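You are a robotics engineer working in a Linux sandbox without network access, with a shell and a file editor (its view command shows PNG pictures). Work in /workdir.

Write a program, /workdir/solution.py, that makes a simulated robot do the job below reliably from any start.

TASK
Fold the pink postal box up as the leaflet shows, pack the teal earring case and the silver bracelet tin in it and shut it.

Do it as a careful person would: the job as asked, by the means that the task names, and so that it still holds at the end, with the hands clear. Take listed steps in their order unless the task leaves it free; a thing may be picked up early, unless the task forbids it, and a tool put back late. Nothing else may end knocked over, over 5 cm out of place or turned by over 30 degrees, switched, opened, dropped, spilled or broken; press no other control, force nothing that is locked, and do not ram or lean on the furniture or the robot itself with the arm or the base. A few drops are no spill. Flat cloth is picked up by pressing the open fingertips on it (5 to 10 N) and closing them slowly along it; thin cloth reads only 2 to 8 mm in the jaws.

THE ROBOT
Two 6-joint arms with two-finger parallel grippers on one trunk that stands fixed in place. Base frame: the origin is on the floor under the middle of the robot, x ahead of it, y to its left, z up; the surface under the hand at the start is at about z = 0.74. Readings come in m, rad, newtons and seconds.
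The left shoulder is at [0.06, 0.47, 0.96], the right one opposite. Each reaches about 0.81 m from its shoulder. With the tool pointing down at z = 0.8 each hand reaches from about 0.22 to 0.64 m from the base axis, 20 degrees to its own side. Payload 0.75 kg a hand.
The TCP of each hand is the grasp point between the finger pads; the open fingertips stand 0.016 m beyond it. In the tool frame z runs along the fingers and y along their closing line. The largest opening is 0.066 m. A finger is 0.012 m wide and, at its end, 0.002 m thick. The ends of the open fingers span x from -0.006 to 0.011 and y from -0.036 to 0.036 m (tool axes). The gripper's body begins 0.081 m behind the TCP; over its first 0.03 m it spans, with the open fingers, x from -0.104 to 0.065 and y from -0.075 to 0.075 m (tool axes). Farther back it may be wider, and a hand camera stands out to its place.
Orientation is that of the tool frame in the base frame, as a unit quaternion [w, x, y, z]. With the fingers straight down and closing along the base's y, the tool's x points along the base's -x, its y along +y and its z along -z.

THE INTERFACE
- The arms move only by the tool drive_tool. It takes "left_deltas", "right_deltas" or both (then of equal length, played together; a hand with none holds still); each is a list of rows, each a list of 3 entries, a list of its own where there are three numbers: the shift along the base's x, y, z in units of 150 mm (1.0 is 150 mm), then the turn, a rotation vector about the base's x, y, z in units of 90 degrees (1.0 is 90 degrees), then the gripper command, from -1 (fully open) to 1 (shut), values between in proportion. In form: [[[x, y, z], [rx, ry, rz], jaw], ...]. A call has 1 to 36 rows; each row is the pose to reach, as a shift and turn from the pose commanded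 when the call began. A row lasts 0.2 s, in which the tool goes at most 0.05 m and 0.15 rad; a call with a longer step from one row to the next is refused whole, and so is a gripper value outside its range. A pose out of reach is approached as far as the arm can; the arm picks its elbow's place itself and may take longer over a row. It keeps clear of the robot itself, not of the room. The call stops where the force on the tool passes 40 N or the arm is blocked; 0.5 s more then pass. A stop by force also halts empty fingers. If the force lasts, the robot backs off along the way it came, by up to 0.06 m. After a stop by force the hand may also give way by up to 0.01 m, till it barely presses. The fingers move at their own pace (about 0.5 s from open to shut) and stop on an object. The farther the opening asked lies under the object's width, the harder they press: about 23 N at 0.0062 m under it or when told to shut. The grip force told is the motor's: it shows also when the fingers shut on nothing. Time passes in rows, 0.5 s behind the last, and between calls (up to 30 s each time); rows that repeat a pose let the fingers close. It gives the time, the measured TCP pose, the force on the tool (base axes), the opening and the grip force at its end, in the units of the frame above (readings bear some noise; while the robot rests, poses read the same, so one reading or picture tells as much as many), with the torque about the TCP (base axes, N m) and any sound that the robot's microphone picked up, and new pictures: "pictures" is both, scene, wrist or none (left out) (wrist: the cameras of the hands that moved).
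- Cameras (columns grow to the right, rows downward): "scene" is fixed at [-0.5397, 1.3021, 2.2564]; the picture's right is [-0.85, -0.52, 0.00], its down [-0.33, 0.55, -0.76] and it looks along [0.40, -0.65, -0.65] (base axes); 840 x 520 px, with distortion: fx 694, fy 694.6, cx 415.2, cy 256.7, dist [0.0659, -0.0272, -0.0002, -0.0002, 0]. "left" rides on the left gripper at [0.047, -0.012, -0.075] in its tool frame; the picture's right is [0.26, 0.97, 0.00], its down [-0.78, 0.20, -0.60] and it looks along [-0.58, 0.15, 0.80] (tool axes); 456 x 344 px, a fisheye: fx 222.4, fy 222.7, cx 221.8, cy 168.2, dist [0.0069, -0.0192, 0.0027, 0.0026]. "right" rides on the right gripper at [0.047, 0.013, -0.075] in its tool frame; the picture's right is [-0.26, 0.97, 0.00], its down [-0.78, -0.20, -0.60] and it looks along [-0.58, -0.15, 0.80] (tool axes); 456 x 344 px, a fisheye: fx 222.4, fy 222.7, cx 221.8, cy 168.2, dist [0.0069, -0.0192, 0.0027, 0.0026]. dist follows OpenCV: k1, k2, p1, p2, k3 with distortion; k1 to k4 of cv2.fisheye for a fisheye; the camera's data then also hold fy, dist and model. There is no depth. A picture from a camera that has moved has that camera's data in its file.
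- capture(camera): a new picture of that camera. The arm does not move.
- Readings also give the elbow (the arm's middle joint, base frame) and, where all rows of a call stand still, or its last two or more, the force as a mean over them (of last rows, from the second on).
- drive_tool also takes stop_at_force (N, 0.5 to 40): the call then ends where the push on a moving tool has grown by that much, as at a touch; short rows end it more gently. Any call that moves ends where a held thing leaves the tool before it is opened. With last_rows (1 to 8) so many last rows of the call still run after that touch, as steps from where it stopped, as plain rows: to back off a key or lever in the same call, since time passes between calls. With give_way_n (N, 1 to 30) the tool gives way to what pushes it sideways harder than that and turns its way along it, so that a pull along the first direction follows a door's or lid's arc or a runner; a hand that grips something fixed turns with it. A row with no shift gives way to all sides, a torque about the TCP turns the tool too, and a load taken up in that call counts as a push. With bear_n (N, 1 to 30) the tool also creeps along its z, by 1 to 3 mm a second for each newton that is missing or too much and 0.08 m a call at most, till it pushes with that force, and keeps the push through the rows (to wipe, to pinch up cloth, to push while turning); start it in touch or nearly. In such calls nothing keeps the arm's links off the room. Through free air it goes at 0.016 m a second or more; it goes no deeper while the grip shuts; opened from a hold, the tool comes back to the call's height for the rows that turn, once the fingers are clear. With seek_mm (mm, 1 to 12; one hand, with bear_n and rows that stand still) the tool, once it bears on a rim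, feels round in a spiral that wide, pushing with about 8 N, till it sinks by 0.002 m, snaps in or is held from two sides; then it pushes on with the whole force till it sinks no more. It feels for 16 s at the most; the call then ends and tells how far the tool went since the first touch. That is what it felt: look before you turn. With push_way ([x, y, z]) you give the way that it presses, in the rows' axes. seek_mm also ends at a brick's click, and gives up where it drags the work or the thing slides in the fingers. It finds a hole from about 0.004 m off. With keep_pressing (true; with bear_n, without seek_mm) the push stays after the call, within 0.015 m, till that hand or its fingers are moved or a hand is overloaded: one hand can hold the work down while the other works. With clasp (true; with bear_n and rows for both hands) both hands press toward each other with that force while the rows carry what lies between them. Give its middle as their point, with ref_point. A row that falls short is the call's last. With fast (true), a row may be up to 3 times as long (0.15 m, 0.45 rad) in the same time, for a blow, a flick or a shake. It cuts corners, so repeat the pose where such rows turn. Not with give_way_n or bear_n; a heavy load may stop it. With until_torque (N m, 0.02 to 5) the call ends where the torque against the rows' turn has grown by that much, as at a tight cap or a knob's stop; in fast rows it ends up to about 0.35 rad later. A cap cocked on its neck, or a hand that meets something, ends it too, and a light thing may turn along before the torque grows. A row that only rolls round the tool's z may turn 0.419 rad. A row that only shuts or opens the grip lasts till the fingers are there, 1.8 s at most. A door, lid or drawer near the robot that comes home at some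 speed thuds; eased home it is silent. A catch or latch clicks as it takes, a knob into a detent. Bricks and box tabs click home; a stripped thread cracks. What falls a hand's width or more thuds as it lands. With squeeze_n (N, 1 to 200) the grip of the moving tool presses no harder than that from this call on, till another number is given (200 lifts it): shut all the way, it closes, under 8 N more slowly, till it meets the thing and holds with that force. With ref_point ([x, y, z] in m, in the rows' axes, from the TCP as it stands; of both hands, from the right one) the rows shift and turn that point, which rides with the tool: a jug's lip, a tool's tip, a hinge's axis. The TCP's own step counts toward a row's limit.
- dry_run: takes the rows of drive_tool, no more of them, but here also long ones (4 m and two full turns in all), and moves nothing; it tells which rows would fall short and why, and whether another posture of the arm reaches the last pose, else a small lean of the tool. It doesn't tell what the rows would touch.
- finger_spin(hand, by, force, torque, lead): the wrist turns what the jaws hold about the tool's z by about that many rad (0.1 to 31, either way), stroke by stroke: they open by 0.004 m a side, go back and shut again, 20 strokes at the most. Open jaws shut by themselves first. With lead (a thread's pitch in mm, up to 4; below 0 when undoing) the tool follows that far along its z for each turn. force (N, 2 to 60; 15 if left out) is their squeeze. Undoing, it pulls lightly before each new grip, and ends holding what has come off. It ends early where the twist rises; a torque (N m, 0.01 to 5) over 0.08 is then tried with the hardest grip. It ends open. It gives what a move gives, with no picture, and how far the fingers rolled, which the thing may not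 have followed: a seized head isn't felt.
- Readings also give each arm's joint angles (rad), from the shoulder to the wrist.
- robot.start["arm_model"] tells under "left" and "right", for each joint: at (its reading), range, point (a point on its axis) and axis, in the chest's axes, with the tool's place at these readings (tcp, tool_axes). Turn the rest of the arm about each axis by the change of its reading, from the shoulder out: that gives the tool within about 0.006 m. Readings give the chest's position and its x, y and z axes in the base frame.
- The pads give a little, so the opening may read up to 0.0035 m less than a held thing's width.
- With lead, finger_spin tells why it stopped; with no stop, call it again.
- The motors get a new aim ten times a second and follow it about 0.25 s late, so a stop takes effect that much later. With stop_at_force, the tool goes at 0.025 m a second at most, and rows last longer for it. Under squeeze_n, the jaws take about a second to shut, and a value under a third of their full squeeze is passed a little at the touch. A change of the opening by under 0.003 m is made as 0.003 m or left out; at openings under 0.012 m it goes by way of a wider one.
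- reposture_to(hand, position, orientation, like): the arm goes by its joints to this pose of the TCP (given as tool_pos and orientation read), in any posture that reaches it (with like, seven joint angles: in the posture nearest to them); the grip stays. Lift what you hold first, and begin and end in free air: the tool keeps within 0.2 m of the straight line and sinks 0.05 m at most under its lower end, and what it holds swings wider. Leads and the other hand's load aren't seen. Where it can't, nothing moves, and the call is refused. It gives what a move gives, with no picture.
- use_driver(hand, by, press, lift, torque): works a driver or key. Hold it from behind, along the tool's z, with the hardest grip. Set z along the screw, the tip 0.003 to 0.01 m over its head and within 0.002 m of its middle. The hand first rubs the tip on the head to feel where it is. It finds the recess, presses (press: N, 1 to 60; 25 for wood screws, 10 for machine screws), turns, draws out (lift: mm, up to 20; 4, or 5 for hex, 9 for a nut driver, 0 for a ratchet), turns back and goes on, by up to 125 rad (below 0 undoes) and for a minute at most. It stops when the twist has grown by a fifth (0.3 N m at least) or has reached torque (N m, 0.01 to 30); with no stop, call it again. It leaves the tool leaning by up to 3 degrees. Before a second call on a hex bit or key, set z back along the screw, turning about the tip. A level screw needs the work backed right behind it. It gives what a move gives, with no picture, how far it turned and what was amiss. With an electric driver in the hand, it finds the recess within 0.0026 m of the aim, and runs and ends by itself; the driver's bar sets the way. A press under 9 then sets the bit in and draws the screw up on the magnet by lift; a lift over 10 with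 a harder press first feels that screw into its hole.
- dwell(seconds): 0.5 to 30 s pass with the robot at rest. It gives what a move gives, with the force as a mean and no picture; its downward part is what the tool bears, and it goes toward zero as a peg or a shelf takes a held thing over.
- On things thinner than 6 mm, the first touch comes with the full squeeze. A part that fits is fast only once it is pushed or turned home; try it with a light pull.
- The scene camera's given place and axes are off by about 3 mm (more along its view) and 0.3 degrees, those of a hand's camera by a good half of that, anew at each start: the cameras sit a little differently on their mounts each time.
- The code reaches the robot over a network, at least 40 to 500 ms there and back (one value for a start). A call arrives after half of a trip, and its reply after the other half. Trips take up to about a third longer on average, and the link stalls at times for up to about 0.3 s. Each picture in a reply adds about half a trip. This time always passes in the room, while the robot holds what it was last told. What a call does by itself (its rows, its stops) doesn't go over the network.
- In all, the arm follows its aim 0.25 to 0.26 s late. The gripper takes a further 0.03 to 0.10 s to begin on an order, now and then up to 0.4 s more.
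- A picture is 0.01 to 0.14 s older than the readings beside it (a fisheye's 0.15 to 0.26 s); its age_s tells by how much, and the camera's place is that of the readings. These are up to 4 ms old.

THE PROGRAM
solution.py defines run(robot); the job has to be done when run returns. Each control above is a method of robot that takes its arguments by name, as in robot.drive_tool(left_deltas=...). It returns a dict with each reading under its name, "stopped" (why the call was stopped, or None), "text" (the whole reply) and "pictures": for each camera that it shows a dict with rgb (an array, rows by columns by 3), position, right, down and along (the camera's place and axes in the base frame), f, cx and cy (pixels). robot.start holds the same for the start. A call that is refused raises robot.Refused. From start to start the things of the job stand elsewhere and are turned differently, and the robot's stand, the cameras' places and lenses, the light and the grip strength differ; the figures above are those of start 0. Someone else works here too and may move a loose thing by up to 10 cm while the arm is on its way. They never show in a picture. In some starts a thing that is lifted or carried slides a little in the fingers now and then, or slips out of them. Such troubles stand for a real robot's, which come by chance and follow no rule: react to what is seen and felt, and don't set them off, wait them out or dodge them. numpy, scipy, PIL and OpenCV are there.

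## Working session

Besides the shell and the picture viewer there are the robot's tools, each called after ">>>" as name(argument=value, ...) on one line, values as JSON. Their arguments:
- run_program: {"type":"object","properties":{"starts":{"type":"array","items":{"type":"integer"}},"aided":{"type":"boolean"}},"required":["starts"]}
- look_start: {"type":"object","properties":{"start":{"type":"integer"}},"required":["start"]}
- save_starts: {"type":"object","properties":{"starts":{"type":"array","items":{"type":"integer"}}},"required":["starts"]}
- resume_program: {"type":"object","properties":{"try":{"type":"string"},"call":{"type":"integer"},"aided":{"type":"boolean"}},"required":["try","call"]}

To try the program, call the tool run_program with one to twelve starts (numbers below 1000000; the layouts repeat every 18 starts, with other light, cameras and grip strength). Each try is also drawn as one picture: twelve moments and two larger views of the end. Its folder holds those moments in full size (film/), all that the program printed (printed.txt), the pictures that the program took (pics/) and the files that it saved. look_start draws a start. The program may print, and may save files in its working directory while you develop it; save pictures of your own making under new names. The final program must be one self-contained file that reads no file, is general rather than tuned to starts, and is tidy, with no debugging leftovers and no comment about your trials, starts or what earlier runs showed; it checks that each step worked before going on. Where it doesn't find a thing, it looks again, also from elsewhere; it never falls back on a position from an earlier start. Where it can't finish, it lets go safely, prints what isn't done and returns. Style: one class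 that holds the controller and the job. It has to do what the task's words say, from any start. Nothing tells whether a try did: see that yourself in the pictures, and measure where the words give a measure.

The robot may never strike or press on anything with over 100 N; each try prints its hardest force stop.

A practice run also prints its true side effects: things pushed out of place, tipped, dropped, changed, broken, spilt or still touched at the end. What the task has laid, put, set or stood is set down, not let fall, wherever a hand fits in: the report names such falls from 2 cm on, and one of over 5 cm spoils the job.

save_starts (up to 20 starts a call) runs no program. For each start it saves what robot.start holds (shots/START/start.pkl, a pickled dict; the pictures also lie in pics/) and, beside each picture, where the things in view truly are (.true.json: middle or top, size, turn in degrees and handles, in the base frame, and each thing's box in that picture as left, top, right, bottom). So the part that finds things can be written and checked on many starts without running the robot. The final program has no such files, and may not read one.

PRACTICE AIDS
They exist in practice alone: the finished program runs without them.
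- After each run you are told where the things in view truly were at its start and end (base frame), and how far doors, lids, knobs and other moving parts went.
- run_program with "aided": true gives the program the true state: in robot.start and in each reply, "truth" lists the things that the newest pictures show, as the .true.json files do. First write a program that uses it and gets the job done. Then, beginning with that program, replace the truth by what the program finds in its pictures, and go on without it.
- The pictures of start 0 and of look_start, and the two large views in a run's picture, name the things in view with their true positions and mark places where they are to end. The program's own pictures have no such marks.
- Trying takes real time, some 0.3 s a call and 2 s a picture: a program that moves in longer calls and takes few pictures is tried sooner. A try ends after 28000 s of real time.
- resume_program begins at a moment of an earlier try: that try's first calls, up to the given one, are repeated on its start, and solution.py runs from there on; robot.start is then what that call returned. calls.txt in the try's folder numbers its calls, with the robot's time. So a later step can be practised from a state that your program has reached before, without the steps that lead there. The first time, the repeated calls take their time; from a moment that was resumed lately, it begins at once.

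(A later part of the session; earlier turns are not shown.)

View /workdir/pics/leaf2.png

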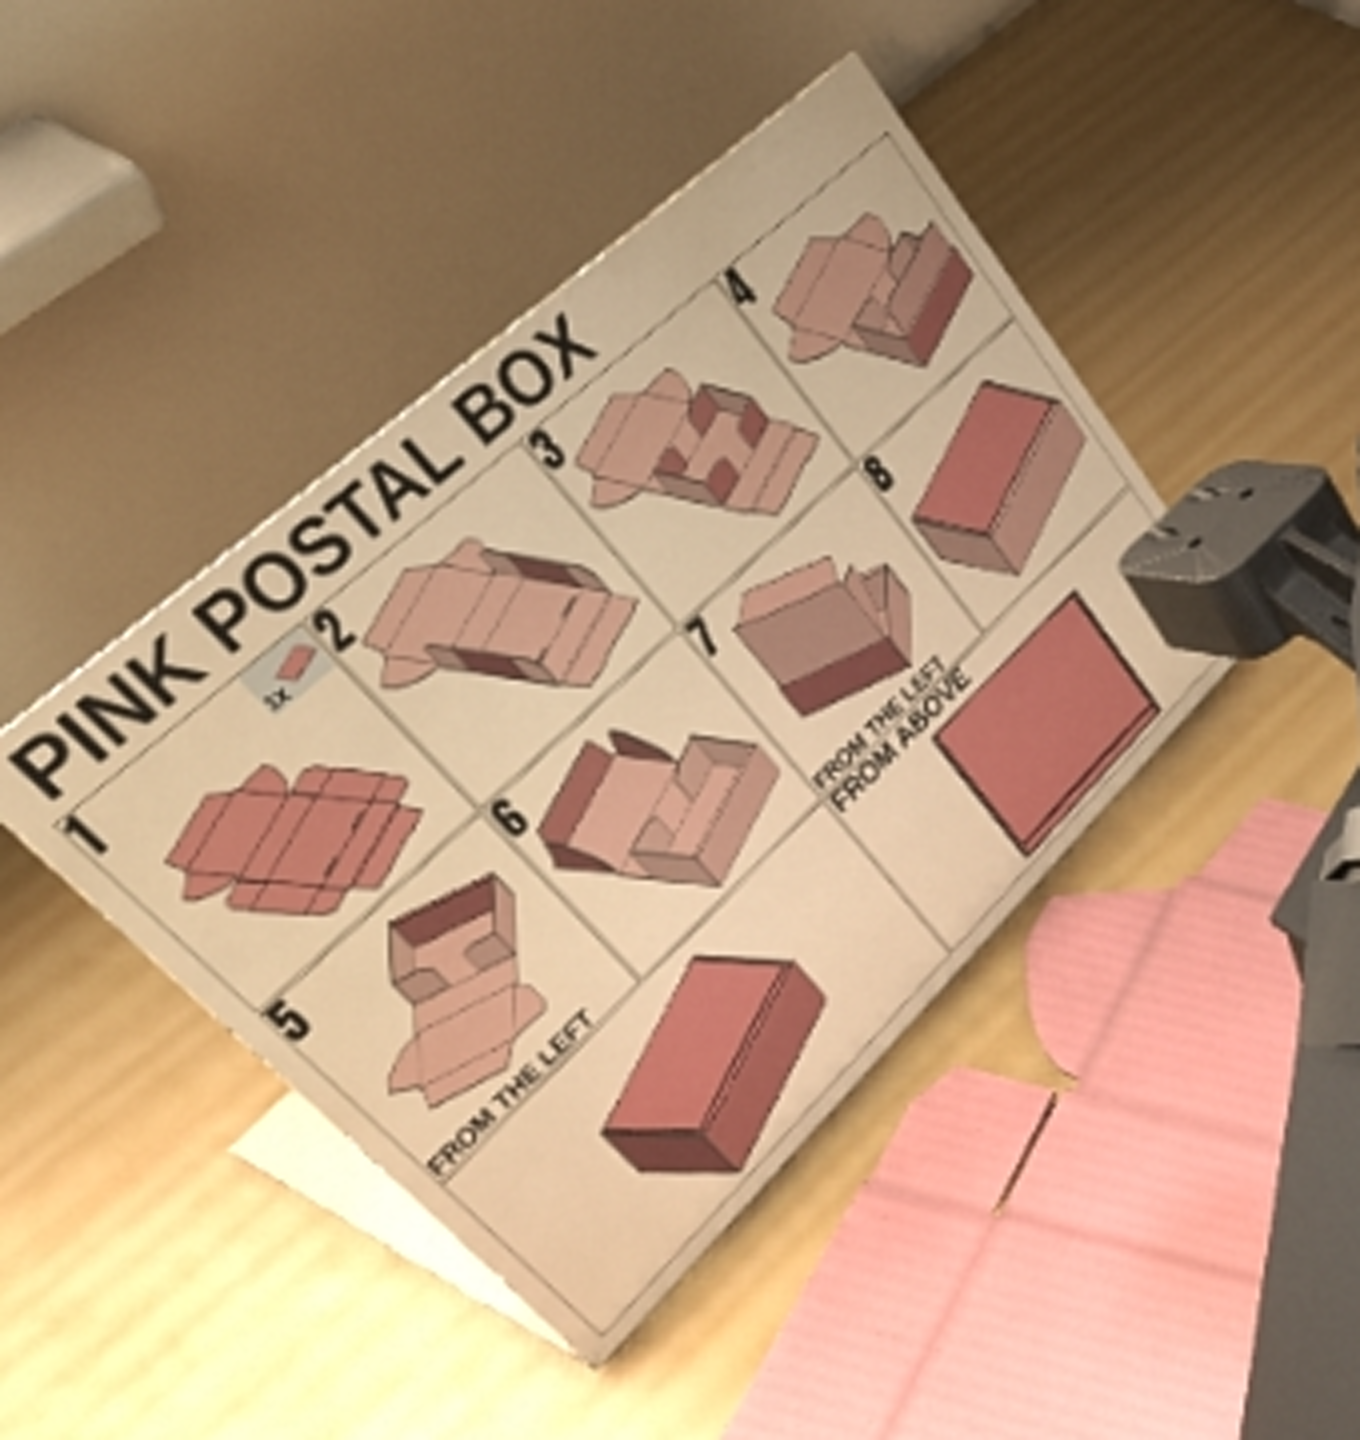

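View /workdir/pics/leaf5.png

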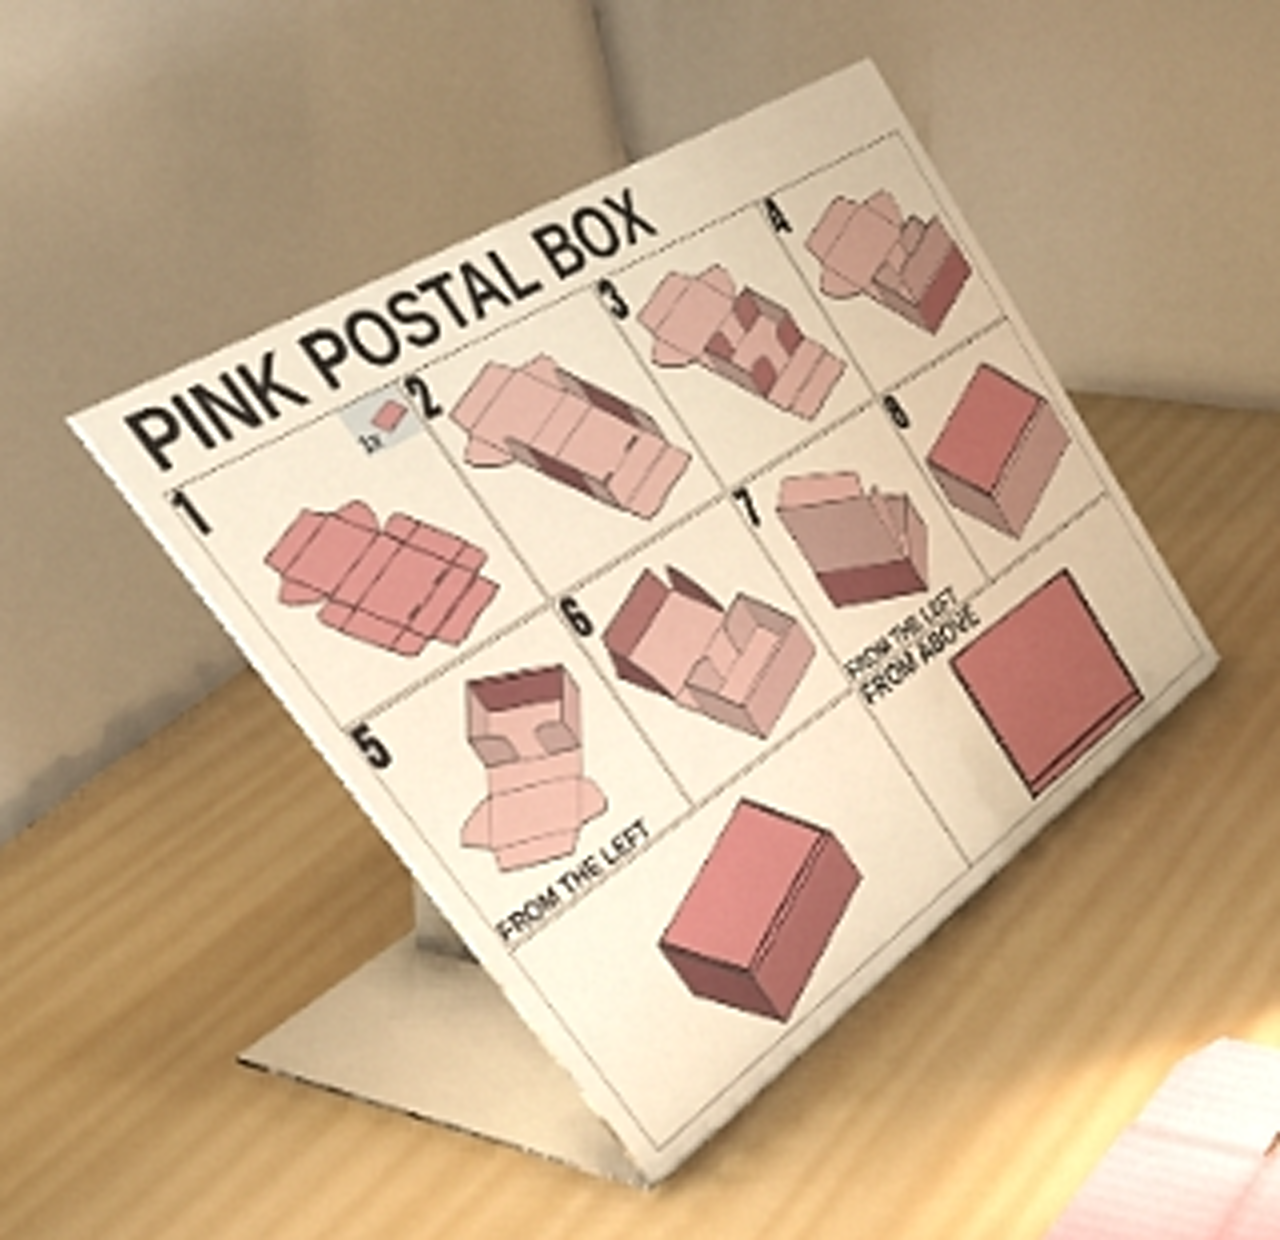

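```bash
cd /workdir; python3 -c "
import cv2,numpy as np,json,pickle
np.set_printoptions(suppress=True,precision=4,linewidth=200)
from collections import defaultdict
G=defaultdict(list)
for i in range(18):
    T={}
    for c in ['scene','left','right']:
        for t in json.load(open(f'shots/{i}/pics/000_{c}.true.json'))['things']: T[t['name']]=t
    d=pickle.load(open(f'shots/{i}/start.pkl','rb'))
    b=T['pink postal box']
    print(i,b['centre'],b['size'],b['yaw'],'| teal',T['teal earring case']['centre'],T['teal earring case']['size'],T['teal earring case']['yaw'],'| tin',T['silver bracelet tin']['centre'],T['silver bracelet tin']['size'])
    print('    ',d['left_tool_pos'],d['right_tool_pos'],d['chest position'],d['arm_model']['left']['point'][1],np.round(d['pictures']['scene']['position'],2),d['pictures']['scene']['rgb'].shape,d['pictures']['scene']['f'],d['pictures']['left']['f'], [n for n in T if 'pink' not in n and n not in ('teal earring case','silver bracelet tin')])
    a=np.radians(b['yaw']);R=np.array([[np.cos(a),-np.sin(a),0],[np.sin(a),np.cos(a),0],[0,0,1]])
    for n,t in T.items():
        if 'pink' in n:
            for k in ['centre','pivot','top']:
                if k in t: G[n,k].append(R.T@(np.array(t[k])-b['centre']))
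            if 'axis' in t: G[n,'axis'].append(R.T@np.array(t['axis']))
            if 'handles' in t: G[n,'handle'].append(R.T@(np.array(t['handles'][0])-b['centre']))
for k in sorted(G): print(k,len(G[k]),np.mean(G[k],0),np.std(G[k],0))
"
```

```text
0 [0.348, 0.068, 0.741] [0.173, 0.123, 0.003] 156.0 | teal [0.464, -0.348, 0.757] [0.054, 0.054, 0.018] 91.0 | tin [0.374, -0.34, 0.757] [0.056, 0.056, 0.018]
     [0.3484, 0.0572, 0.9734] [0.4028, -0.3608, 1.0399] [0.0001, 0.0001, 0.9601] [0.06, 0.47, 0.0] [-0.54  1.3   2.26] (520, 840, 3) 694.0 222.4 ['grey order pad']
1 [0.433, 0.057, 0.741] [0.173, 0.123, 0.003] -162.0 | teal [0.404, -0.387, 0.757] [0.054, 0.054, 0.018] 26.0 | tin [0.373, -0.303, 0.757] [0.056, 0.056, 0.018]
     [0.3489, 0.0502, 0.9755] [0.3706, -0.3804, 1.0138] [-0.0001, 0.0001, 0.96] [0.06, 0.47, 0.0] [0.23 0.42 1.59] (520, 840, 3) 509.2 222.4 ['grey order pad']
2 [0.432, 0.089, 0.741] [0.173, 0.123, 0.003] -164.0 | teal [0.324, -0.427, 0.757] [0.054, 0.054, 0.018] -34.0 | tin [0.381, -0.358, 0.757] [0.056, 0.056, 0.018]
     [0.288, 0.0208, 1.0531] [0.4037, -0.3538, 1.0608] [0.0001, -0.0, 0.9601] [0.06, 0.47, 0.0] [0.04 0.34 1.65] (520, 840, 3) 659.5 222.4 ['grey order pad']
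3 [0.387, 0.05, 0.741] [0.173, 0.123, 0.003] 160.0 | teal [0.391, -0.354, 0.757] [0.054, 0.054, 0.018] 170.0 | tin [0.366, -0.441, 0.757] [0.056, 0.056, 0.018]
     [0.3518, 0.023, 0.9883] [0.379, -0.3091, 0.9901] [-0.0001, -0.0001, 0.96] [0.06, 0.47, 0.0] [0.16 0.61 1.35] (520, 840, 3) 523.7 222.4 ['grey order pad']
4 [0.321, 0.15, 0.741] [0.173, 0.123, 0.003] -161.0 | teal [0.659, -0.179, 0.757] [0.054, 0.054, 0.018] 65.0 | tin [0.583, -0.132, 0.757] [0.056, 0.056, 0.018]
     [0.3266, 0.1344, 1.0292] [0.2651, -0.6377, 0.9784] [-0.0001, -0.0002, 0.9599] [0.06, 0.47, 0.0] [-0.44  0.34  1.46] (520, 840, 3) 694.0 222.4 []
5 [0.413, 0.028, 0.741] [0.173, 0.123, 0.003] 175.0 | teal [0.457, -0.371, 0.757] [0.054, 0.054, 0.018] 115.0 | tin [0.371, -0.4, 0.757] [0.056, 0.056, 0.018]
     [0.2876, 0.0311, 1.0595] [0.334, -0.2995, 1.0209] [-0.0001, 0.0001, 0.96] [0.06, 0.47, 0.0] [0.25 0.61 1.32] (520, 840, 3) 614.3 222.4 ['grey order pad']
6 [0.3, 0.159, 0.741] [0.173, 0.123, 0.003] -137.0 | teal [0.567, -0.157, 0.757] [0.054, 0.054, 0.018] -50.0 | tin [0.642, -0.107, 0.757] [0.056, 0.056, 0.018]
     [0.3505, 0.2285, 1.0719] [0.2717, -0.6305, 1.0432] [-0.0001, -0.0, 0.9602] [0.06, 0.47, 0.0] [-0.43  0.38  1.47] (520, 840, 3) 688.6 222.4 []
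7 [0.384, 0.035, 0.741] [0.173, 0.123, 0.003] 152.0 | teal [0.444, -0.356, 0.757] [0.054, 0.054, 0.018] 113.0 | tin [0.358, -0.382, 0.757] [0.056, 0.056, 0.018]
     [0.2862, -0.026, 0.9422] [0.2952, -0.3772, 1.0597] [-0.0001, 0.0001, 0.9599] [0.06, 0.47, 0.0] [ 0.02 -0.4   1.58] (520, 840, 3) 548.3 222.4 []
8 [0.449, 0.04, 0.741] [0.173, 0.123, 0.003] -170.0 | teal [0.365, -0.303, 0.757] [0.054, 0.054, 0.018] -132.0 | tin [0.426, -0.37, 0.757] [0.056, 0.056, 0.018]
     [0.348, 0.0551, 0.9729] [0.362, -0.2712, 1.0732] [-0.0, -0.0001, 0.96] [0.06, 0.47, 0.0] [0.17 0.4  1.57] (520, 840, 3) 577.8 222.4 ['grey order pad']
9 [0.408, 0.032, 0.741] [0.173, 0.123, 0.003] 143.0 | teal [0.507, -0.364, 0.757] [0.054, 0.054, 0.018] 69.0 | tin [0.427, -0.322, 0.757] [0.056, 0.056, 0.018]
     [0.2893, 0.0096, 1.0641] [0.4126, -0.4344, 1.0567] [0.0, 0.0001, 0.9599] [0.06, 0.47, 0.0] [0.15 0.49 1.43] (520, 840, 3) 525.4 222.4 ['grey order pad']
10 [0.374, 0.208, 0.741] [0.173, 0.123, 0.003] -169.0 | teal [0.648, -0.132, 0.757] [0.054, 0.054, 0.018] 81.0 | tin [0.562, -0.108, 0.757] [0.056, 0.056, 0.018]
     [0.4457, 0.3412, 1.0131] [0.3461, -0.0646, 1.0199] [0.0001, -0.0001, 0.9598] [0.06, 0.47, 0.0] [-0.    0.29  1.61] (520, 840, 3) 512.5 222.4 ['leaflet']
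11 [0.357, 0.196, 0.741] [0.173, 0.123, 0.003] -153.0 | teal [0.619, -0.093, 0.757] [0.054, 0.054, 0.018] -139.0 | tin [0.67, -0.167, 0.757] [0.056, 0.056, 0.018]
     [0.3471, 0.2329, 0.9866] [0.3558, -0.6774, 0.9822] [-0.0001, 0.0001, 0.9599] [0.06, 0.47, 0.0] [ 0.5  -0.37  1.93] (520, 840, 3) 551.1 222.4 []
12 [0.322, 0.154, 0.741] [0.173, 0.123, 0.003] -112.0 | teal [0.597, -0.185, 0.757] [0.054, 0.054, 0.018] -98.0 | tin [0.685, -0.207, 0.757] [0.056, 0.056, 0.018]
     [0.3321, 0.1218, 1.0052] [0.3142, -0.7274, 1.0053] [-0.0, -0.0001, 0.96] [0.06, 0.47, 0.0] [-0.31 -0.29  1.73] (520, 840, 3) 694.0 222.4 []
13 [0.318, 0.14, 0.741] [0.173, 0.123, 0.003] -131.0 | teal [0.663, -0.146, 0.757] [0.054, 0.054, 0.018] 71.0 | tin [0.581, -0.108, 0.757] [0.056, 0.056, 0.018]
     [0.38, 0.1719, 0.993] [0.2678, -0.6359, 1.0689] [-0.0001, -0.0001, 0.96] [0.06, 0.47, 0.0] [ 0.32 -0.42  1.88] (520, 840, 3) 694.0 222.4 ['leaflet']
14 [0.341, 0.102, 0.741] [0.173, 0.123, 0.003] -156.0 | teal [0.666, -0.165, 0.757] [0.054, 0.054, 0.018] 180.0 | tin [0.656, -0.255, 0.757] [0.056, 0.056, 0.018]
     [0.337, 0.1073, 1.0195] [0.3105, -0.1696, 1.0711] [0.0, 0.0001, 0.9601] [0.06, 0.47, 0.0] [-0.22  0.21  1.46] (520, 840, 3) 648.7 222.4 []
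15 [0.323, 0.171, 0.741] [0.173, 0.123, 0.003] -121.0 | teal [0.662, -0.156, 0.757] [0.054, 0.054, 0.018] 74.0 | tin [0.579, -0.122, 0.757] [0.056, 0.056, 0.018]
     [0.371, 0.1926, 1.0064] [0.333, -0.7064, 0.9798] [-0.0, 0.0, 0.9601] [0.06, 0.47, 0.0] [ 0.44 -0.26  1.97] (520, 840, 3) 615.7 222.4 []
16 [0.349, 0.157, 0.741] [0.173, 0.123, 0.003] -136.0 | teal [0.57, -0.121, 0.757] [0.054, 0.054, 0.018] -69.0 | tin [0.657, -0.098, 0.757] [0.056, 0.056, 0.018]
     [0.4231, 0.2278, 0.9802] [0.3761, -0.1801, 0.9798] [0.0001, 0.0001, 0.9602] [0.06, 0.47, 0.0] [0.05 0.36 1.59] (520, 840, 3) 529.0 222.4 []
17 [0.305, 0.269, 0.741] [0.173, 0.123, 0.003] -158.0 | teal [0.579, -0.133, 0.757] [0.054, 0.054, 0.018] -24.0 | tin [0.625, -0.055, 0.757] [0.056, 0.056, 0.018]
     [0.3784, 0.315, 1.0274] [0.2853, -0.6112, 1.0494] [-0.0002, 0.0, 0.9598] [0.06, 0.47, 0.0] [-0.74  0.14  1.85] (520, 840, 3) 694.0 222.4 ['leaflet']
('pink postal box', 'centre') 18 [0. 0. 0.] [0. 0. 0.]
('pink postal box back wall', 'axis') 18 [1.0004 0.0016 0.    ] [0.0028 0.0054 0.    ]
('pink postal box back wall', 'centre') 18 [-0.0002  0.0907  0.    ] [0.0005 0.0004 0.    ]
('pink postal box back wall', 'pivot') 18 [-0.0002  0.0615  0.    ] [0.0005 0.0003 0.    ]
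('pink postal box front wall', 'axis') 18 [-1.0004 -0.0016  0.    ] [0.0028 0.0054 0.    ]
('pink postal box front wall', 'centre') 18 [ 0.     -0.0907  0.    ] [0.0005 0.0004 0.    ]
('pink postal box front wall', 'pivot') 18 [ 0.0001 -0.0615  0.    ] [0.0005 0.0005 0.    ]
('pink postal box inner wall', 'axis') 15 [-1.0004 -0.0024  0.    ] [0.0029 0.0053 0.    ]
('pink postal box inner wall', 'centre') 15 [ 0.0003 -0.1549  0.    ] [0.0009 0.0004 0.    ]
('pink postal box inner wall', 'handle') 15 [ 0.0003 -0.1757  0.    ] [0.001  0.0004 0.    ]
('pink postal box inner wall', 'pivot') 15 [ 0.0002 -0.1262  0.    ] [0.0006 0.0004 0.    ]
('pink postal box inside', 'top') 18 [-0.      0.0017  0.002 ] [0.0005 0.0004 0.    ]
('pink postal box left back ear', 'axis') 14 [1.0002 0.0029 0.    ] [0.0025 0.005  0.    ]
('pink postal box left back ear', 'centre') 14 [-0.1156  0.0874  0.    ] [0.0006 0.0005 0.    ]
('pink postal box left back ear', 'handle') 14 [-0.1045  0.11    0.    ] [0.0007 0.0006 0.    ]
('pink postal box left back ear', 'pivot') 14 [-0.1164  0.058   0.    ] [0.0003 0.0005 0.    ]
('pink postal box left front ear', 'axis') 13 [-1.0002 -0.0026  0.    ] [0.0029 0.0055 0.    ]
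('pink postal box left front ear', 'centre') 13 [-0.1154 -0.0878  0.    ] [0.0004 0.0007 0.    ]
('pink postal box left front ear', 'handle') 13 [-0.1039 -0.1104  0.    ] [0.0006 0.0006 0.    ]
('pink postal box left front ear', 'pivot') 13 [-0.1162 -0.0584  0.    ] [0.0005 0.0006 0.    ]
('pink postal box left lid wing', 'axis') 11 [-0.0021  1.0008  0.    ] [0.0049 0.0029 0.    ]
('pink postal box left lid wing', 'centre') 11 [-0.1032  0.1791  0.    ] [0.0008 0.0005 0.    ]
('pink postal box left lid wing', 'handle') 11 [-0.1243  0.1937  0.    ] [0.0009 0.0005 0.    ]
('pink postal box left lid wing', 'pivot') 11 [-0.0826  0.1763  0.    ] [0.0008 0.0005 0.    ]
('pink postal box left side', 'axis') 17 [-0.0019  1.0002  0.    ] [0.0055 0.0027 0.    ]
('pink postal box left side', 'centre') 17 [-0.1158 -0.0001  0.    ] [0.0005 0.0006 0.    ]
('pink postal box left side', 'pivot') 17 [-0.0866 -0.0001  0.    ] [0.0004 0.0005 0.    ]
('pink postal box lid', 'axis') 18 [1.0004 0.0016 0.    ] [0.0028 0.0054 0.    ]
('pink postal box lid', 'centre') 18 [-0.0002  0.1763  0.    ] [0.0011 0.0003 0.    ]
('pink postal box lid', 'pivot') 18 [-0.0001  0.1196  0.    ] [0.0007 0.0003 0.    ]
('pink postal box lid flap', 'axis') 7 [1.0003 0.0001 0.    ] [0.0023 0.0052 0.    ]
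('pink postal box lid flap', 'centre') 7 [-0.0002  0.257   0.    ] [0.0009 0.0002 0.    ]
('pink postal box lid flap', 'handle') 7 [-0.      0.2746  0.    ] [0.0013 0.0003 0.    ]
('pink postal box lid flap', 'pivot') 7 [-0.      0.2328  0.    ] [0.0011 0.0002 0.    ]
('pink postal box right back ear', 'axis') 17 [1.0001 0.0015 0.    ] [0.0026 0.0055 0.    ]
('pink postal box right back ear', 'centre') 17 [0.1153 0.0877 0.    ] [0.0006 0.0007 0.    ]
('pink postal box right back ear', 'handle') 17 [0.1111 0.1105 0.    ] [0.0007 0.0006 0.    ]
('pink postal box right back ear', 'pivot') 17 [0.1161 0.0584 0.    ] [0.0005 0.0008 0.    ]
('pink postal box right front ear', 'axis') 15 [-1.0006 -0.0011  0.    ] [0.0029 0.0051 0.    ]
('pink postal box right front ear', 'centre') 15 [ 0.1156 -0.0874  0.    ] [0.0006 0.0007 0.    ]
('pink postal box right front ear', 'handle') 15 [ 0.1115 -0.11    0.    ] [0.0007 0.0007 0.    ]
('pink postal box right front ear', 'pivot') 15 [ 0.1163 -0.0578  0.    ] [0.0005 0.0007 0.    ]
('pink postal box right lid wing', 'axis') 10 [ 0.0005 -0.9999  0.    ] [0.0052 0.0026 0.    ]
('pink postal box right lid wing', 'centre') 10 [0.1026 0.1792 0.    ] [0.0013 0.0006 0.    ]
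('pink postal box right lid wing', 'handle') 10 [0.1237 0.1939 0.    ] [0.0011 0.0007 0.    ]
('pink postal box right lid wing', 'pivot') 10 [0.0819 0.1765 0.    ] [0.001  0.0004 0.    ]
('pink postal box right side', 'axis') 16 [ 0.0015 -1.0006  0.    ] [0.0052 0.0028 0.    ]
('pink postal box right side', 'centre') 16 [0.1155 0.0002 0.    ] [0.0003 0.0007 0.    ]
('pink postal box right side', 'pivot') 16 [0.0865 0.0002 0.    ] [0.0004 0.0007 0.    ]
('pink postal box wall top', 'axis') 17 [-1.0004 -0.0016  0.    ] [0.0028 0.0056 0.    ]
('pink postal box wall top', 'centre') 17 [ 0.0001 -0.1231  0.    ] [0.0006 0.0004 0.    ]
('pink postal box wall top', 'pivot') 17 [ 0.0002 -0.1194  0.    ] [0.0007 0.0003 0.    ]
```

```bash
mkdir -p /workdir/dev; cd /workdir; cat > dev/util.py <<'EOF'
import cv2, numpy as np, json, pickle
from scipy.spatial.transform import Rotation as Rot
np.set_printoptions(suppress=True,precision=4,linewidth=200)
def start(i): return pickle.load(open(f'/workdir/shots/{i}/start.pkl','rb'))
def truth(i):
    T={}
    for c in ['scene','left','right']:
        for t in json.load(open(f'/workdir/shots/{i}/pics/000_{c}.true.json'))['things']: T[t['name']]=t
    return T
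def camT(p):
    T=np.eye(4); R=np.column_stack([p['right'],p['down'],p['along']]); u,_,v=np.linalg.svd(R); T[:3,:3]=u@v; T[:3,3]=p['position']; return T
def proj(p,P,T=None):
    T=camT(p) if T is None else T
    Q=(np.asarray(P)-T[:3,3])@T[:3,:3]
    k=np.asarray(p['dist'])
    if p['model']=='fisheye':
        r=np.hypot(Q[...,0],Q[...,1])+1e-12; th=np.arctan2(r,Q[...,2]); t2=th*th
        s=th*(1+t2*(k[0]+t2*(k[1]+t2*(k[2]+t2*k[3]))))/r
        x,y=Q[...,0]*s,Q[...,1]*s
    else:
        a,b=Q[...,0]/Q[...,2],Q[...,1]/Q[...,2]; r2=a*a+b*b
        s=1+r2*(k[0]+r2*(k[1]+r2*k[4]))
        x=a*s+2*k[2]*a*b+k[3]*(r2+2*a*a); y=b*s+k[2]*(r2+2*b*b)+2*k[3]*a*b
    return np.stack([p['f']*x+p['cx'],p['fy']*y+p['cy']],-1)
def boxT(T):
    b=T['pink postal box']
    # yaw from far pivots
    a=np.radians(b['yaw']); M=np.eye(4); M[:3,:3]=Rot.from_rotvec([0,0,a]).as_matrix(); M[:3,3]=[b['centre'][0],b['centre'][1],0.74]
    return M
def rectify(p,M,x0=-.17,x1=.17,y0=-.21,y1=.31,res=.0005,z=.003,T=None):
    X,Y=np.meshgrid(np.arange(x0,x1,res),np.arange(y1,y0,-res))
    P=np.stack([X,Y,np.full_like(X,z)],-1)@M[:3,:3].T+M[:3,3]
    uv=proj(p,P,T).astype(np.float32)
    return cv2.remap(p['rgb'],uv[...,0],uv[...,1],cv2.INTER_CUBIC)
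def save(n,rgb): cv2.imwrite(f'/workdir/pics/{n}.png',rgb[...,::-1])
EOF
python3 -c "
import sys; sys.path.insert(0,'dev')
from util import *
ims=[]
for i in [3,5,10]:
    d=start(i); ims.append(rectify(d['pictures']['scene'],boxT(truth(i))))
save('rect',np.hstack(ims))
ims=[]
for i in range(0,12):
    d=start(i); ims.append(rectify(d['pictures']['left'],boxT(truth(i)),res=.0012))
save('rectl',np.vstack([np.hstack(ims[:6]),np.hstack(ims[6:])]))
"
```

```text
(no output)
```

View /workdir/pics/rect.png

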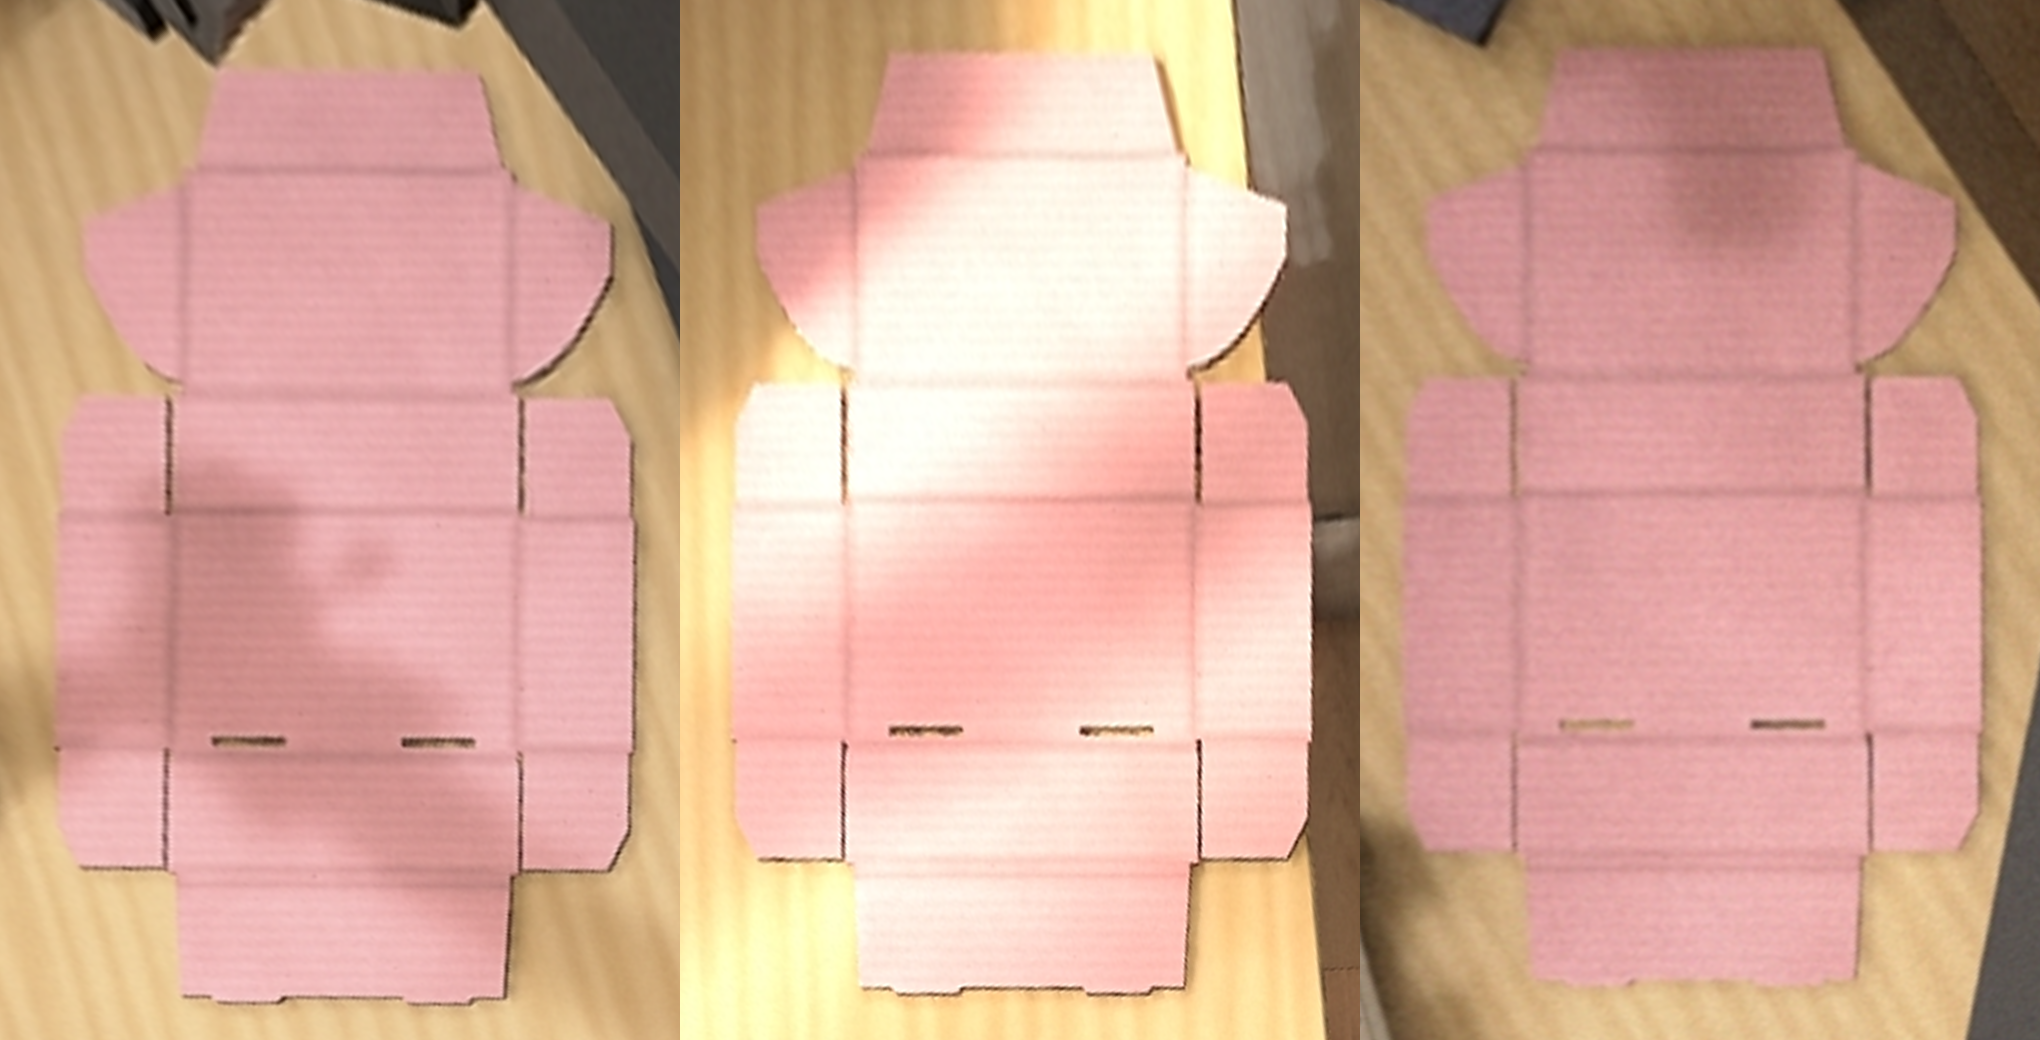

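View /workdir/pics/rectl.png

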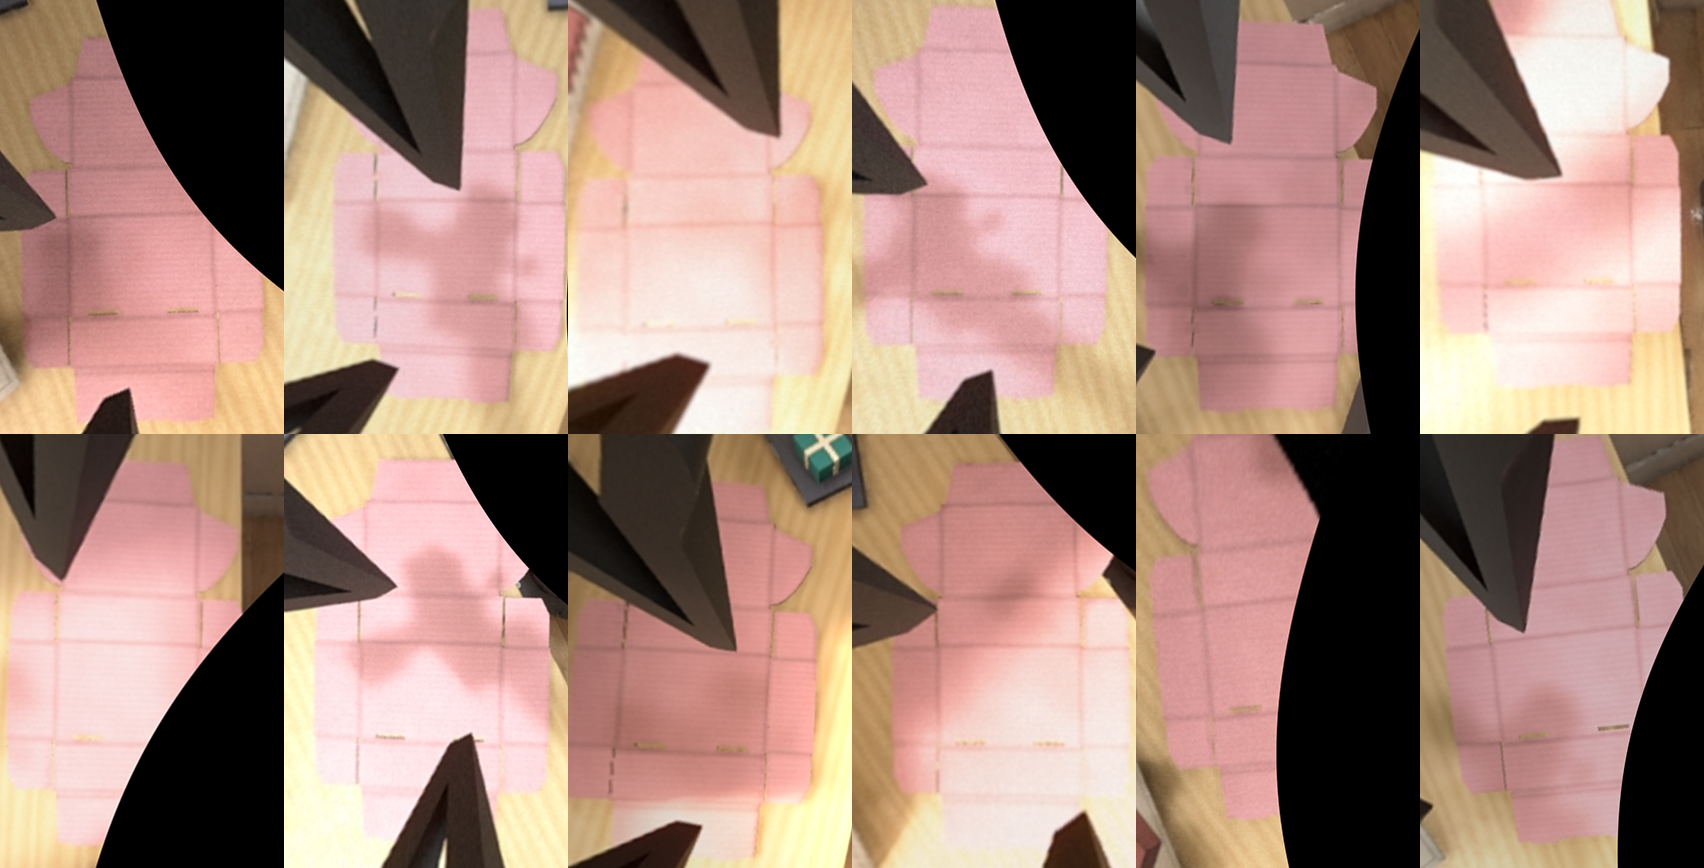

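```bash
cd /workdir; cat > dev/base0.py <<'EOF'
import numpy as np, pickle, time, os
from scipy.spatial.transform import Rotation as Rot
np.set_printoptions(suppress=True,precision=4,linewidth=200)
def qR(q): return Rot.from_quat([q[1],q[2],q[3],q[0]]).as_matrix()
def Rq(R):
    q=Rot.from_matrix(R).as_quat(); return [float(q[3]),float(q[0]),float(q[1]),float(q[2])]
def rv(v): return Rot.from_rotvec(v).as_matrix()
def lg(R): return Rot.from_matrix(R).as_rotvec()
DOWN=np.diag([-1.,1,-1])
class B:
    def __init__(s,robot):
        s.r=robot; s.last=robot.start; s.log=[('start',{},robot.start)]; s.jaw={'left':-1,'right':-1}
    def call(s,name,**k):
        r=getattr(s.r,name)(**k); s.log.append((name,k,r))
        if 'left_tool_pos' in r: s.last=r
        return r
    def pose(s,h): return np.array(s.last[h+'_tool_pos']),qR(s.last[h+'_orientation'])
    def move(s,h,p,R,jaw=None,v=.04,w=.13,hold=1,**k):
        p0,R0=s.pose(h); d=np.array(p)-p0; a=lg(R@R0.T)
        if jaw is not None: s.jaw[h]=jaw
        n=int(max(1,np.ceil(np.linalg.norm(d)/v),np.ceil(np.linalg.norm(a)/w)))
        rows=[[list(d*min(1,i/n)/.15),list(a*min(1,i/n)/(np.pi/2)),s.jaw[h]] for i in range(1,n+1+hold)]
        return s.call('drive_tool',**{h+'_deltas':rows},**k)
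    def dump(s): pickle.dump(s.log,open('log.pkl','wb'))
EOF
cat > dev/e1.py <<'EOF'
def run(robot):
    b=B(robot); print(os.getcwd(), os.path.exists('/workdir/dev'))
    try:
        rng=np.random.default_rng(0)
        for h,sg in (('left',1),('right',-1)):
            o='right' if h=='left' else 'left'
            r=b.move(o,[.33,-sg*.42,1.0],DOWN); print(r['text'])
            for k in range(14):
                yaw=-sg*rng.uniform(-.3,1.6); tilt=rng.uniform(-.3,.6); roll=rng.uniform(-.4,.4)
                R=rv([0,0,yaw])@rv([0,-tilt,0])@rv([roll,0,0])@DOWN
                c=np.array([.39,.02,.74])+np.r_[rng.uniform(-.05,.05,2),0]
                look=R@np.array([-.2,0,1.]); look/=np.linalg.norm(look)
                p=c-look*rng.uniform(.1,.2)
                t0=time.time()
                r=b.move(h,p,R,pictures='wrist')
                p1,R1=b.pose(h)
                print(h,k,'t',r['t'],'err',p1-p,lg(R1@R.T),r['stopped'],r[h+'_contact_force'],r[h+'_joint angles'],time.time()-t0)
                if k==0: print(r['text'])
            b.move(h,[.33,sg*.3,1.0],DOWN)
        print(b.call('dry_run',right_deltas=[[[4,0,0],[0,0,0],-1]]))
        r=b.call('capture',camera='scene'); print(r.keys(), r['text'])
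    finally: b.dump()
EOF
cat dev/base0.py dev/e1.py > solution.py
```

```text
(no output)
```

>>> run_program(starts=[3], aided=true)

```text
start 3: the program ran to its end; ended at 77 s after 34 calls; force stops 0; side effects: none; picture: runs/002_start3/film.png
truly, at the start (base frame, m): pink postal box middle [0.387, 0.05, 0.741], turned 160.0 degrees; teal earring case middle [0.391, -0.354, 0.757], turned 170.0 degrees; pink postal box inside top [0.387, 0.048, 0.743], turned 160.0 degrees; silver bracelet tin middle [0.366, -0.441, 0.757], turned 164.0 degrees; pink postal box back wall middle [0.356, -0.035, 0.741], turned to -0.0 degrees (shut 90.0, open 0.0); grey order pad middle [0.378, -0.398, 0.744], turned 164.0 degrees; pink postal box right side middle [0.279, 0.09, 0.741], turned to -0.0 degrees (shut 90.0, open 0.0); pink postal box right back ear middle [0.248, 0.008, 0.741], turned to 0.0 degrees (shut 90.0, open 0.0); pink postal box front wall middle [0.419, 0.135, 0.741], turned to -0.0 degrees (shut 90.0, open 0.0); pink postal box left side middle [0.496, 0.01, 0.741], turned to -0.0 degrees (shut 90.0, open 0.0); pink postal box lid flap middle [0.298, -0.191, 0.741], turned to -0.0 degrees (shut 90.0, open 0.0); pink postal box lid middle [0.326, -0.115, 0.741], turned to -0.0 degrees (shut 90.0, open 0.0); pink postal box right front ear middle [0.309, 0.172, 0.741], turned to -0.0 degrees (shut 90.0, open 0.0); pink postal box left back ear middle [0.465, -0.072, 0.741], turned to 0.0 degrees (shut 90.0, open 0.0); pink postal box wall top middle [0.43, 0.165, 0.741], turned to -0.0 degrees (shut 90.0, open 0.0); pink postal box left lid wing middle [0.421, -0.154, 0.741], turned to 0.0 degrees (shut 90.0, open 0.0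)
truly, at the end (base frame, m): pink postal box middle [0.387, 0.05, 0.741], turned 160.0 degrees; teal earring case middle [0.391, -0.354, 0.757], turned 170.0 degrees; pink postal box inside top [0.387, 0.048, 0.743], turned 160.0 degrees; silver bracelet tin middle [0.366, -0.441, 0.757], turned 164.0 degrees; grey order pad middle [0.378, -0.398, 0.744], turned 164.0 degrees; pink postal box lid flap middle [0.298, -0.191, 0.741], turned to -0.0 degrees (shut 90.0, open 0.0); pink postal box left lid wing middle [0.421, -0.154, 0.741], turned to 0.0 degrees (shut 90.0, open 0.0); pink postal box lid middle [0.326, -0.115, 0.741], turned to -0.0 degrees (shut 90.0, open 0.0); pink postal box right lid wing middle [0.229, -0.082, 0.741], turned to 0.0 degrees (shut 90.0, open 0.0); pink postal box right front ear middle [0.309, 0.172, 0.741], turned to -0.0 degrees (shut 90.0, open 0.0); pink postal box inner wall middle [0.441, 0.195, 0.741], turned to -0.0 degrees (shut 90.0, open 0.0); pink postal box left back ear middle [0.465, -0.072, 0.741], turned to 0.0 degrees (shut 90.0, open 0.0); pink postal box back wall middle [0.356, -0.035, 0.741], turned to -0.0 degrees (shut 90.0, open 0.0); pink postal box wall top middle [0.43, 0.165, 0.741], turned to -0.0 degrees (shut 90.0, open 0.0); pink postal box front wall middle [0.419, 0.135, 0.741], turned to -0.0 degrees (shut 90.0, open 0.0); pink postal box right back ear middle [0.248, 0.008, 0.741], turned to 0.0 degrees (shut 90.0, open 0.0)
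truly, parts that move: pink postal box back wall turns from 90 (shut) to 0 (open) degrees: -0 at the start, -0 to -0 on the way, -0 at the end; pink postal box right side turns from 90 (shut) to 0 (open) degrees: -0 at the start, -0 to -0 on the way, -0 at the end; pink postal box right back ear turns from 90 (shut) to 0 (open) degrees: 0 at the start, 0 to 0 on the way, 0 at the end; pink postal box front wall turns from 90 (shut) to 0 (open) degrees: -0 at the start, -0 to -0 on the way, -0 at the end; pink postal box left side turns from 90 (shut) to 0 (open) degrees: -0 at the start, -0 to -0 on the way, -0 at the end; pink postal box lid flap turns from 90 (shut) to 0 (open) degrees: -0 at the start, -0 to -0 on the way, -0 at the end; pink postal box lid turns from 90 (shut) to 0 (open) degrees: -0 at the start, -0 to -0 on the way, -0 at the end; pink postal box right front ear turns from 90 (shut) to 0 (open) degrees: -0 at the start, -0 to -0 on the way, -0 at the end
 'yaw': 164.0, 'tilt': 0, 'foot_top_z': [0.74, 0.748]}, {'name': 'pink postal box lid flap', 'centre': [0.298, -0.191, 0.741], 'handles': [[0.292, -0.208, 0.741]], 'moves': 'turns', 'axis': [-0.94, 0.35, 0.0], 'pivot': [0.306, -0.168, 0.741], 'now': -0.0, 'shut_open': [90.0, 0.0]}, {'name': 'pink postal box left lid wing', 'centre': [0.421, -0.154, 0.741], 'handles': [[0.436, -0.175, 0.741]], 'moves': 'turns', 'axis': [-0.35, -0.94, 0.0], 'pivot': [0.403, -0.144, 0.741], 'now': 0.0, 'shut_open': [90.0, 0.0]}, {'name': 'pink postal box lid', 'centre': [0.326, -0.115, 0.741], 'moves': 'turns', 'axis': [-0.94, 0.35, 0.0], 'pivot': [0.346, -0.062, 0.741], 'now': -0.0, 'shut_open': [90.0, 0.0]}, {'name': 'pink postal box right lid wing', 'centre': [0.229, -0.082, 0.741], 'handles': [[0.204, -0.089, 0.741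]], 'moves': 'turns', 'axis': [0.35, 0.94, 0.0], 'pivot': [0.249, -0.087, 0.741], 'now': 0.0, 'shut_open': [90.0, 0.0]}, {'name': 'pink postal box right front ear', 'centre': [0.309, 0.172, 0.741], 'handles': [[0.321, 0.192, 0.741]], 'moves': 'turns', 'axis': [0.94, -0.35, 0.0], 'pivot': [0.298, 0.145, 0.741], 'now': -0.0, 'shut_open': [90.0, 0.0]}, {'name': 'pink postal box inner wall', 'centre': [0.441, 0.195, 0.741], 'handles': [[0.448, 0.215, 0.741]], 'moves': 'turns', 'axis': [0.94, -0.35, 0.0], 'pivot': [0.431, 0.168, 0.741], 'now': -0.0, 'shut_open': [90.0, 0.0]}, {'name': 'pink postal box left back ear', 'centre': [0.465, -0.072, 0.741], 'handles': [[0.447, -0.09, 0.741]], 'moves': 'turns', 'axis': [-0.94, 0.35, 0.0], 'pivot': [0.476, -0.045, 0.741], 'now': 0.0, 'shut_open': [90.0, 0.0]}, {'name': 'pink postal box back wall', 'centre': [0.356, -0.035, 0.741], 'moves': 'turns', 'axis': [-0.94, 0.35, 0.0], 'pivot': [0.366, -0.008, 0.741], 'now': -0.0, 'shut_open': [90.0, 0.0]}, {'name': 'pink postal box wall top', 'centre': [0.43, 0.165, 0.741], 'moves': 'turns', 'axis': [0.94, -0.35, 0.0], 'pivot': [0.429, 0.162, 0.741], 'now': -0.0, 'shut_open': [90.0, 0.0]}, {'name': 'pink postal box front wall', 'centre': [0.419, 0.135, 0.741], 'moves': 'turns', 'axis': [0.94, -0.35, 0.0], 'pivot': [0.409, 0.108, 0.741], 'now': -0.0, 'shut_open': [90.0, 0.0]}, {'name': 'pink postal box right back ear', 'centre': [0.248, 0.008, 0.741], 'handles': [[0.245, -0.015, 0.741]], 'moves': 'turns', 'axis': [-0.94, 0.35, 0.0], 'pivot': [0.258, 0.036, 0.741], 'now': 0.0, 'shut_open': [90.0, 0.0]}], 'pictures': {}}
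dict_keys(['stopped', 'text', 'taken', 'truth', 'pictures']) taken
```

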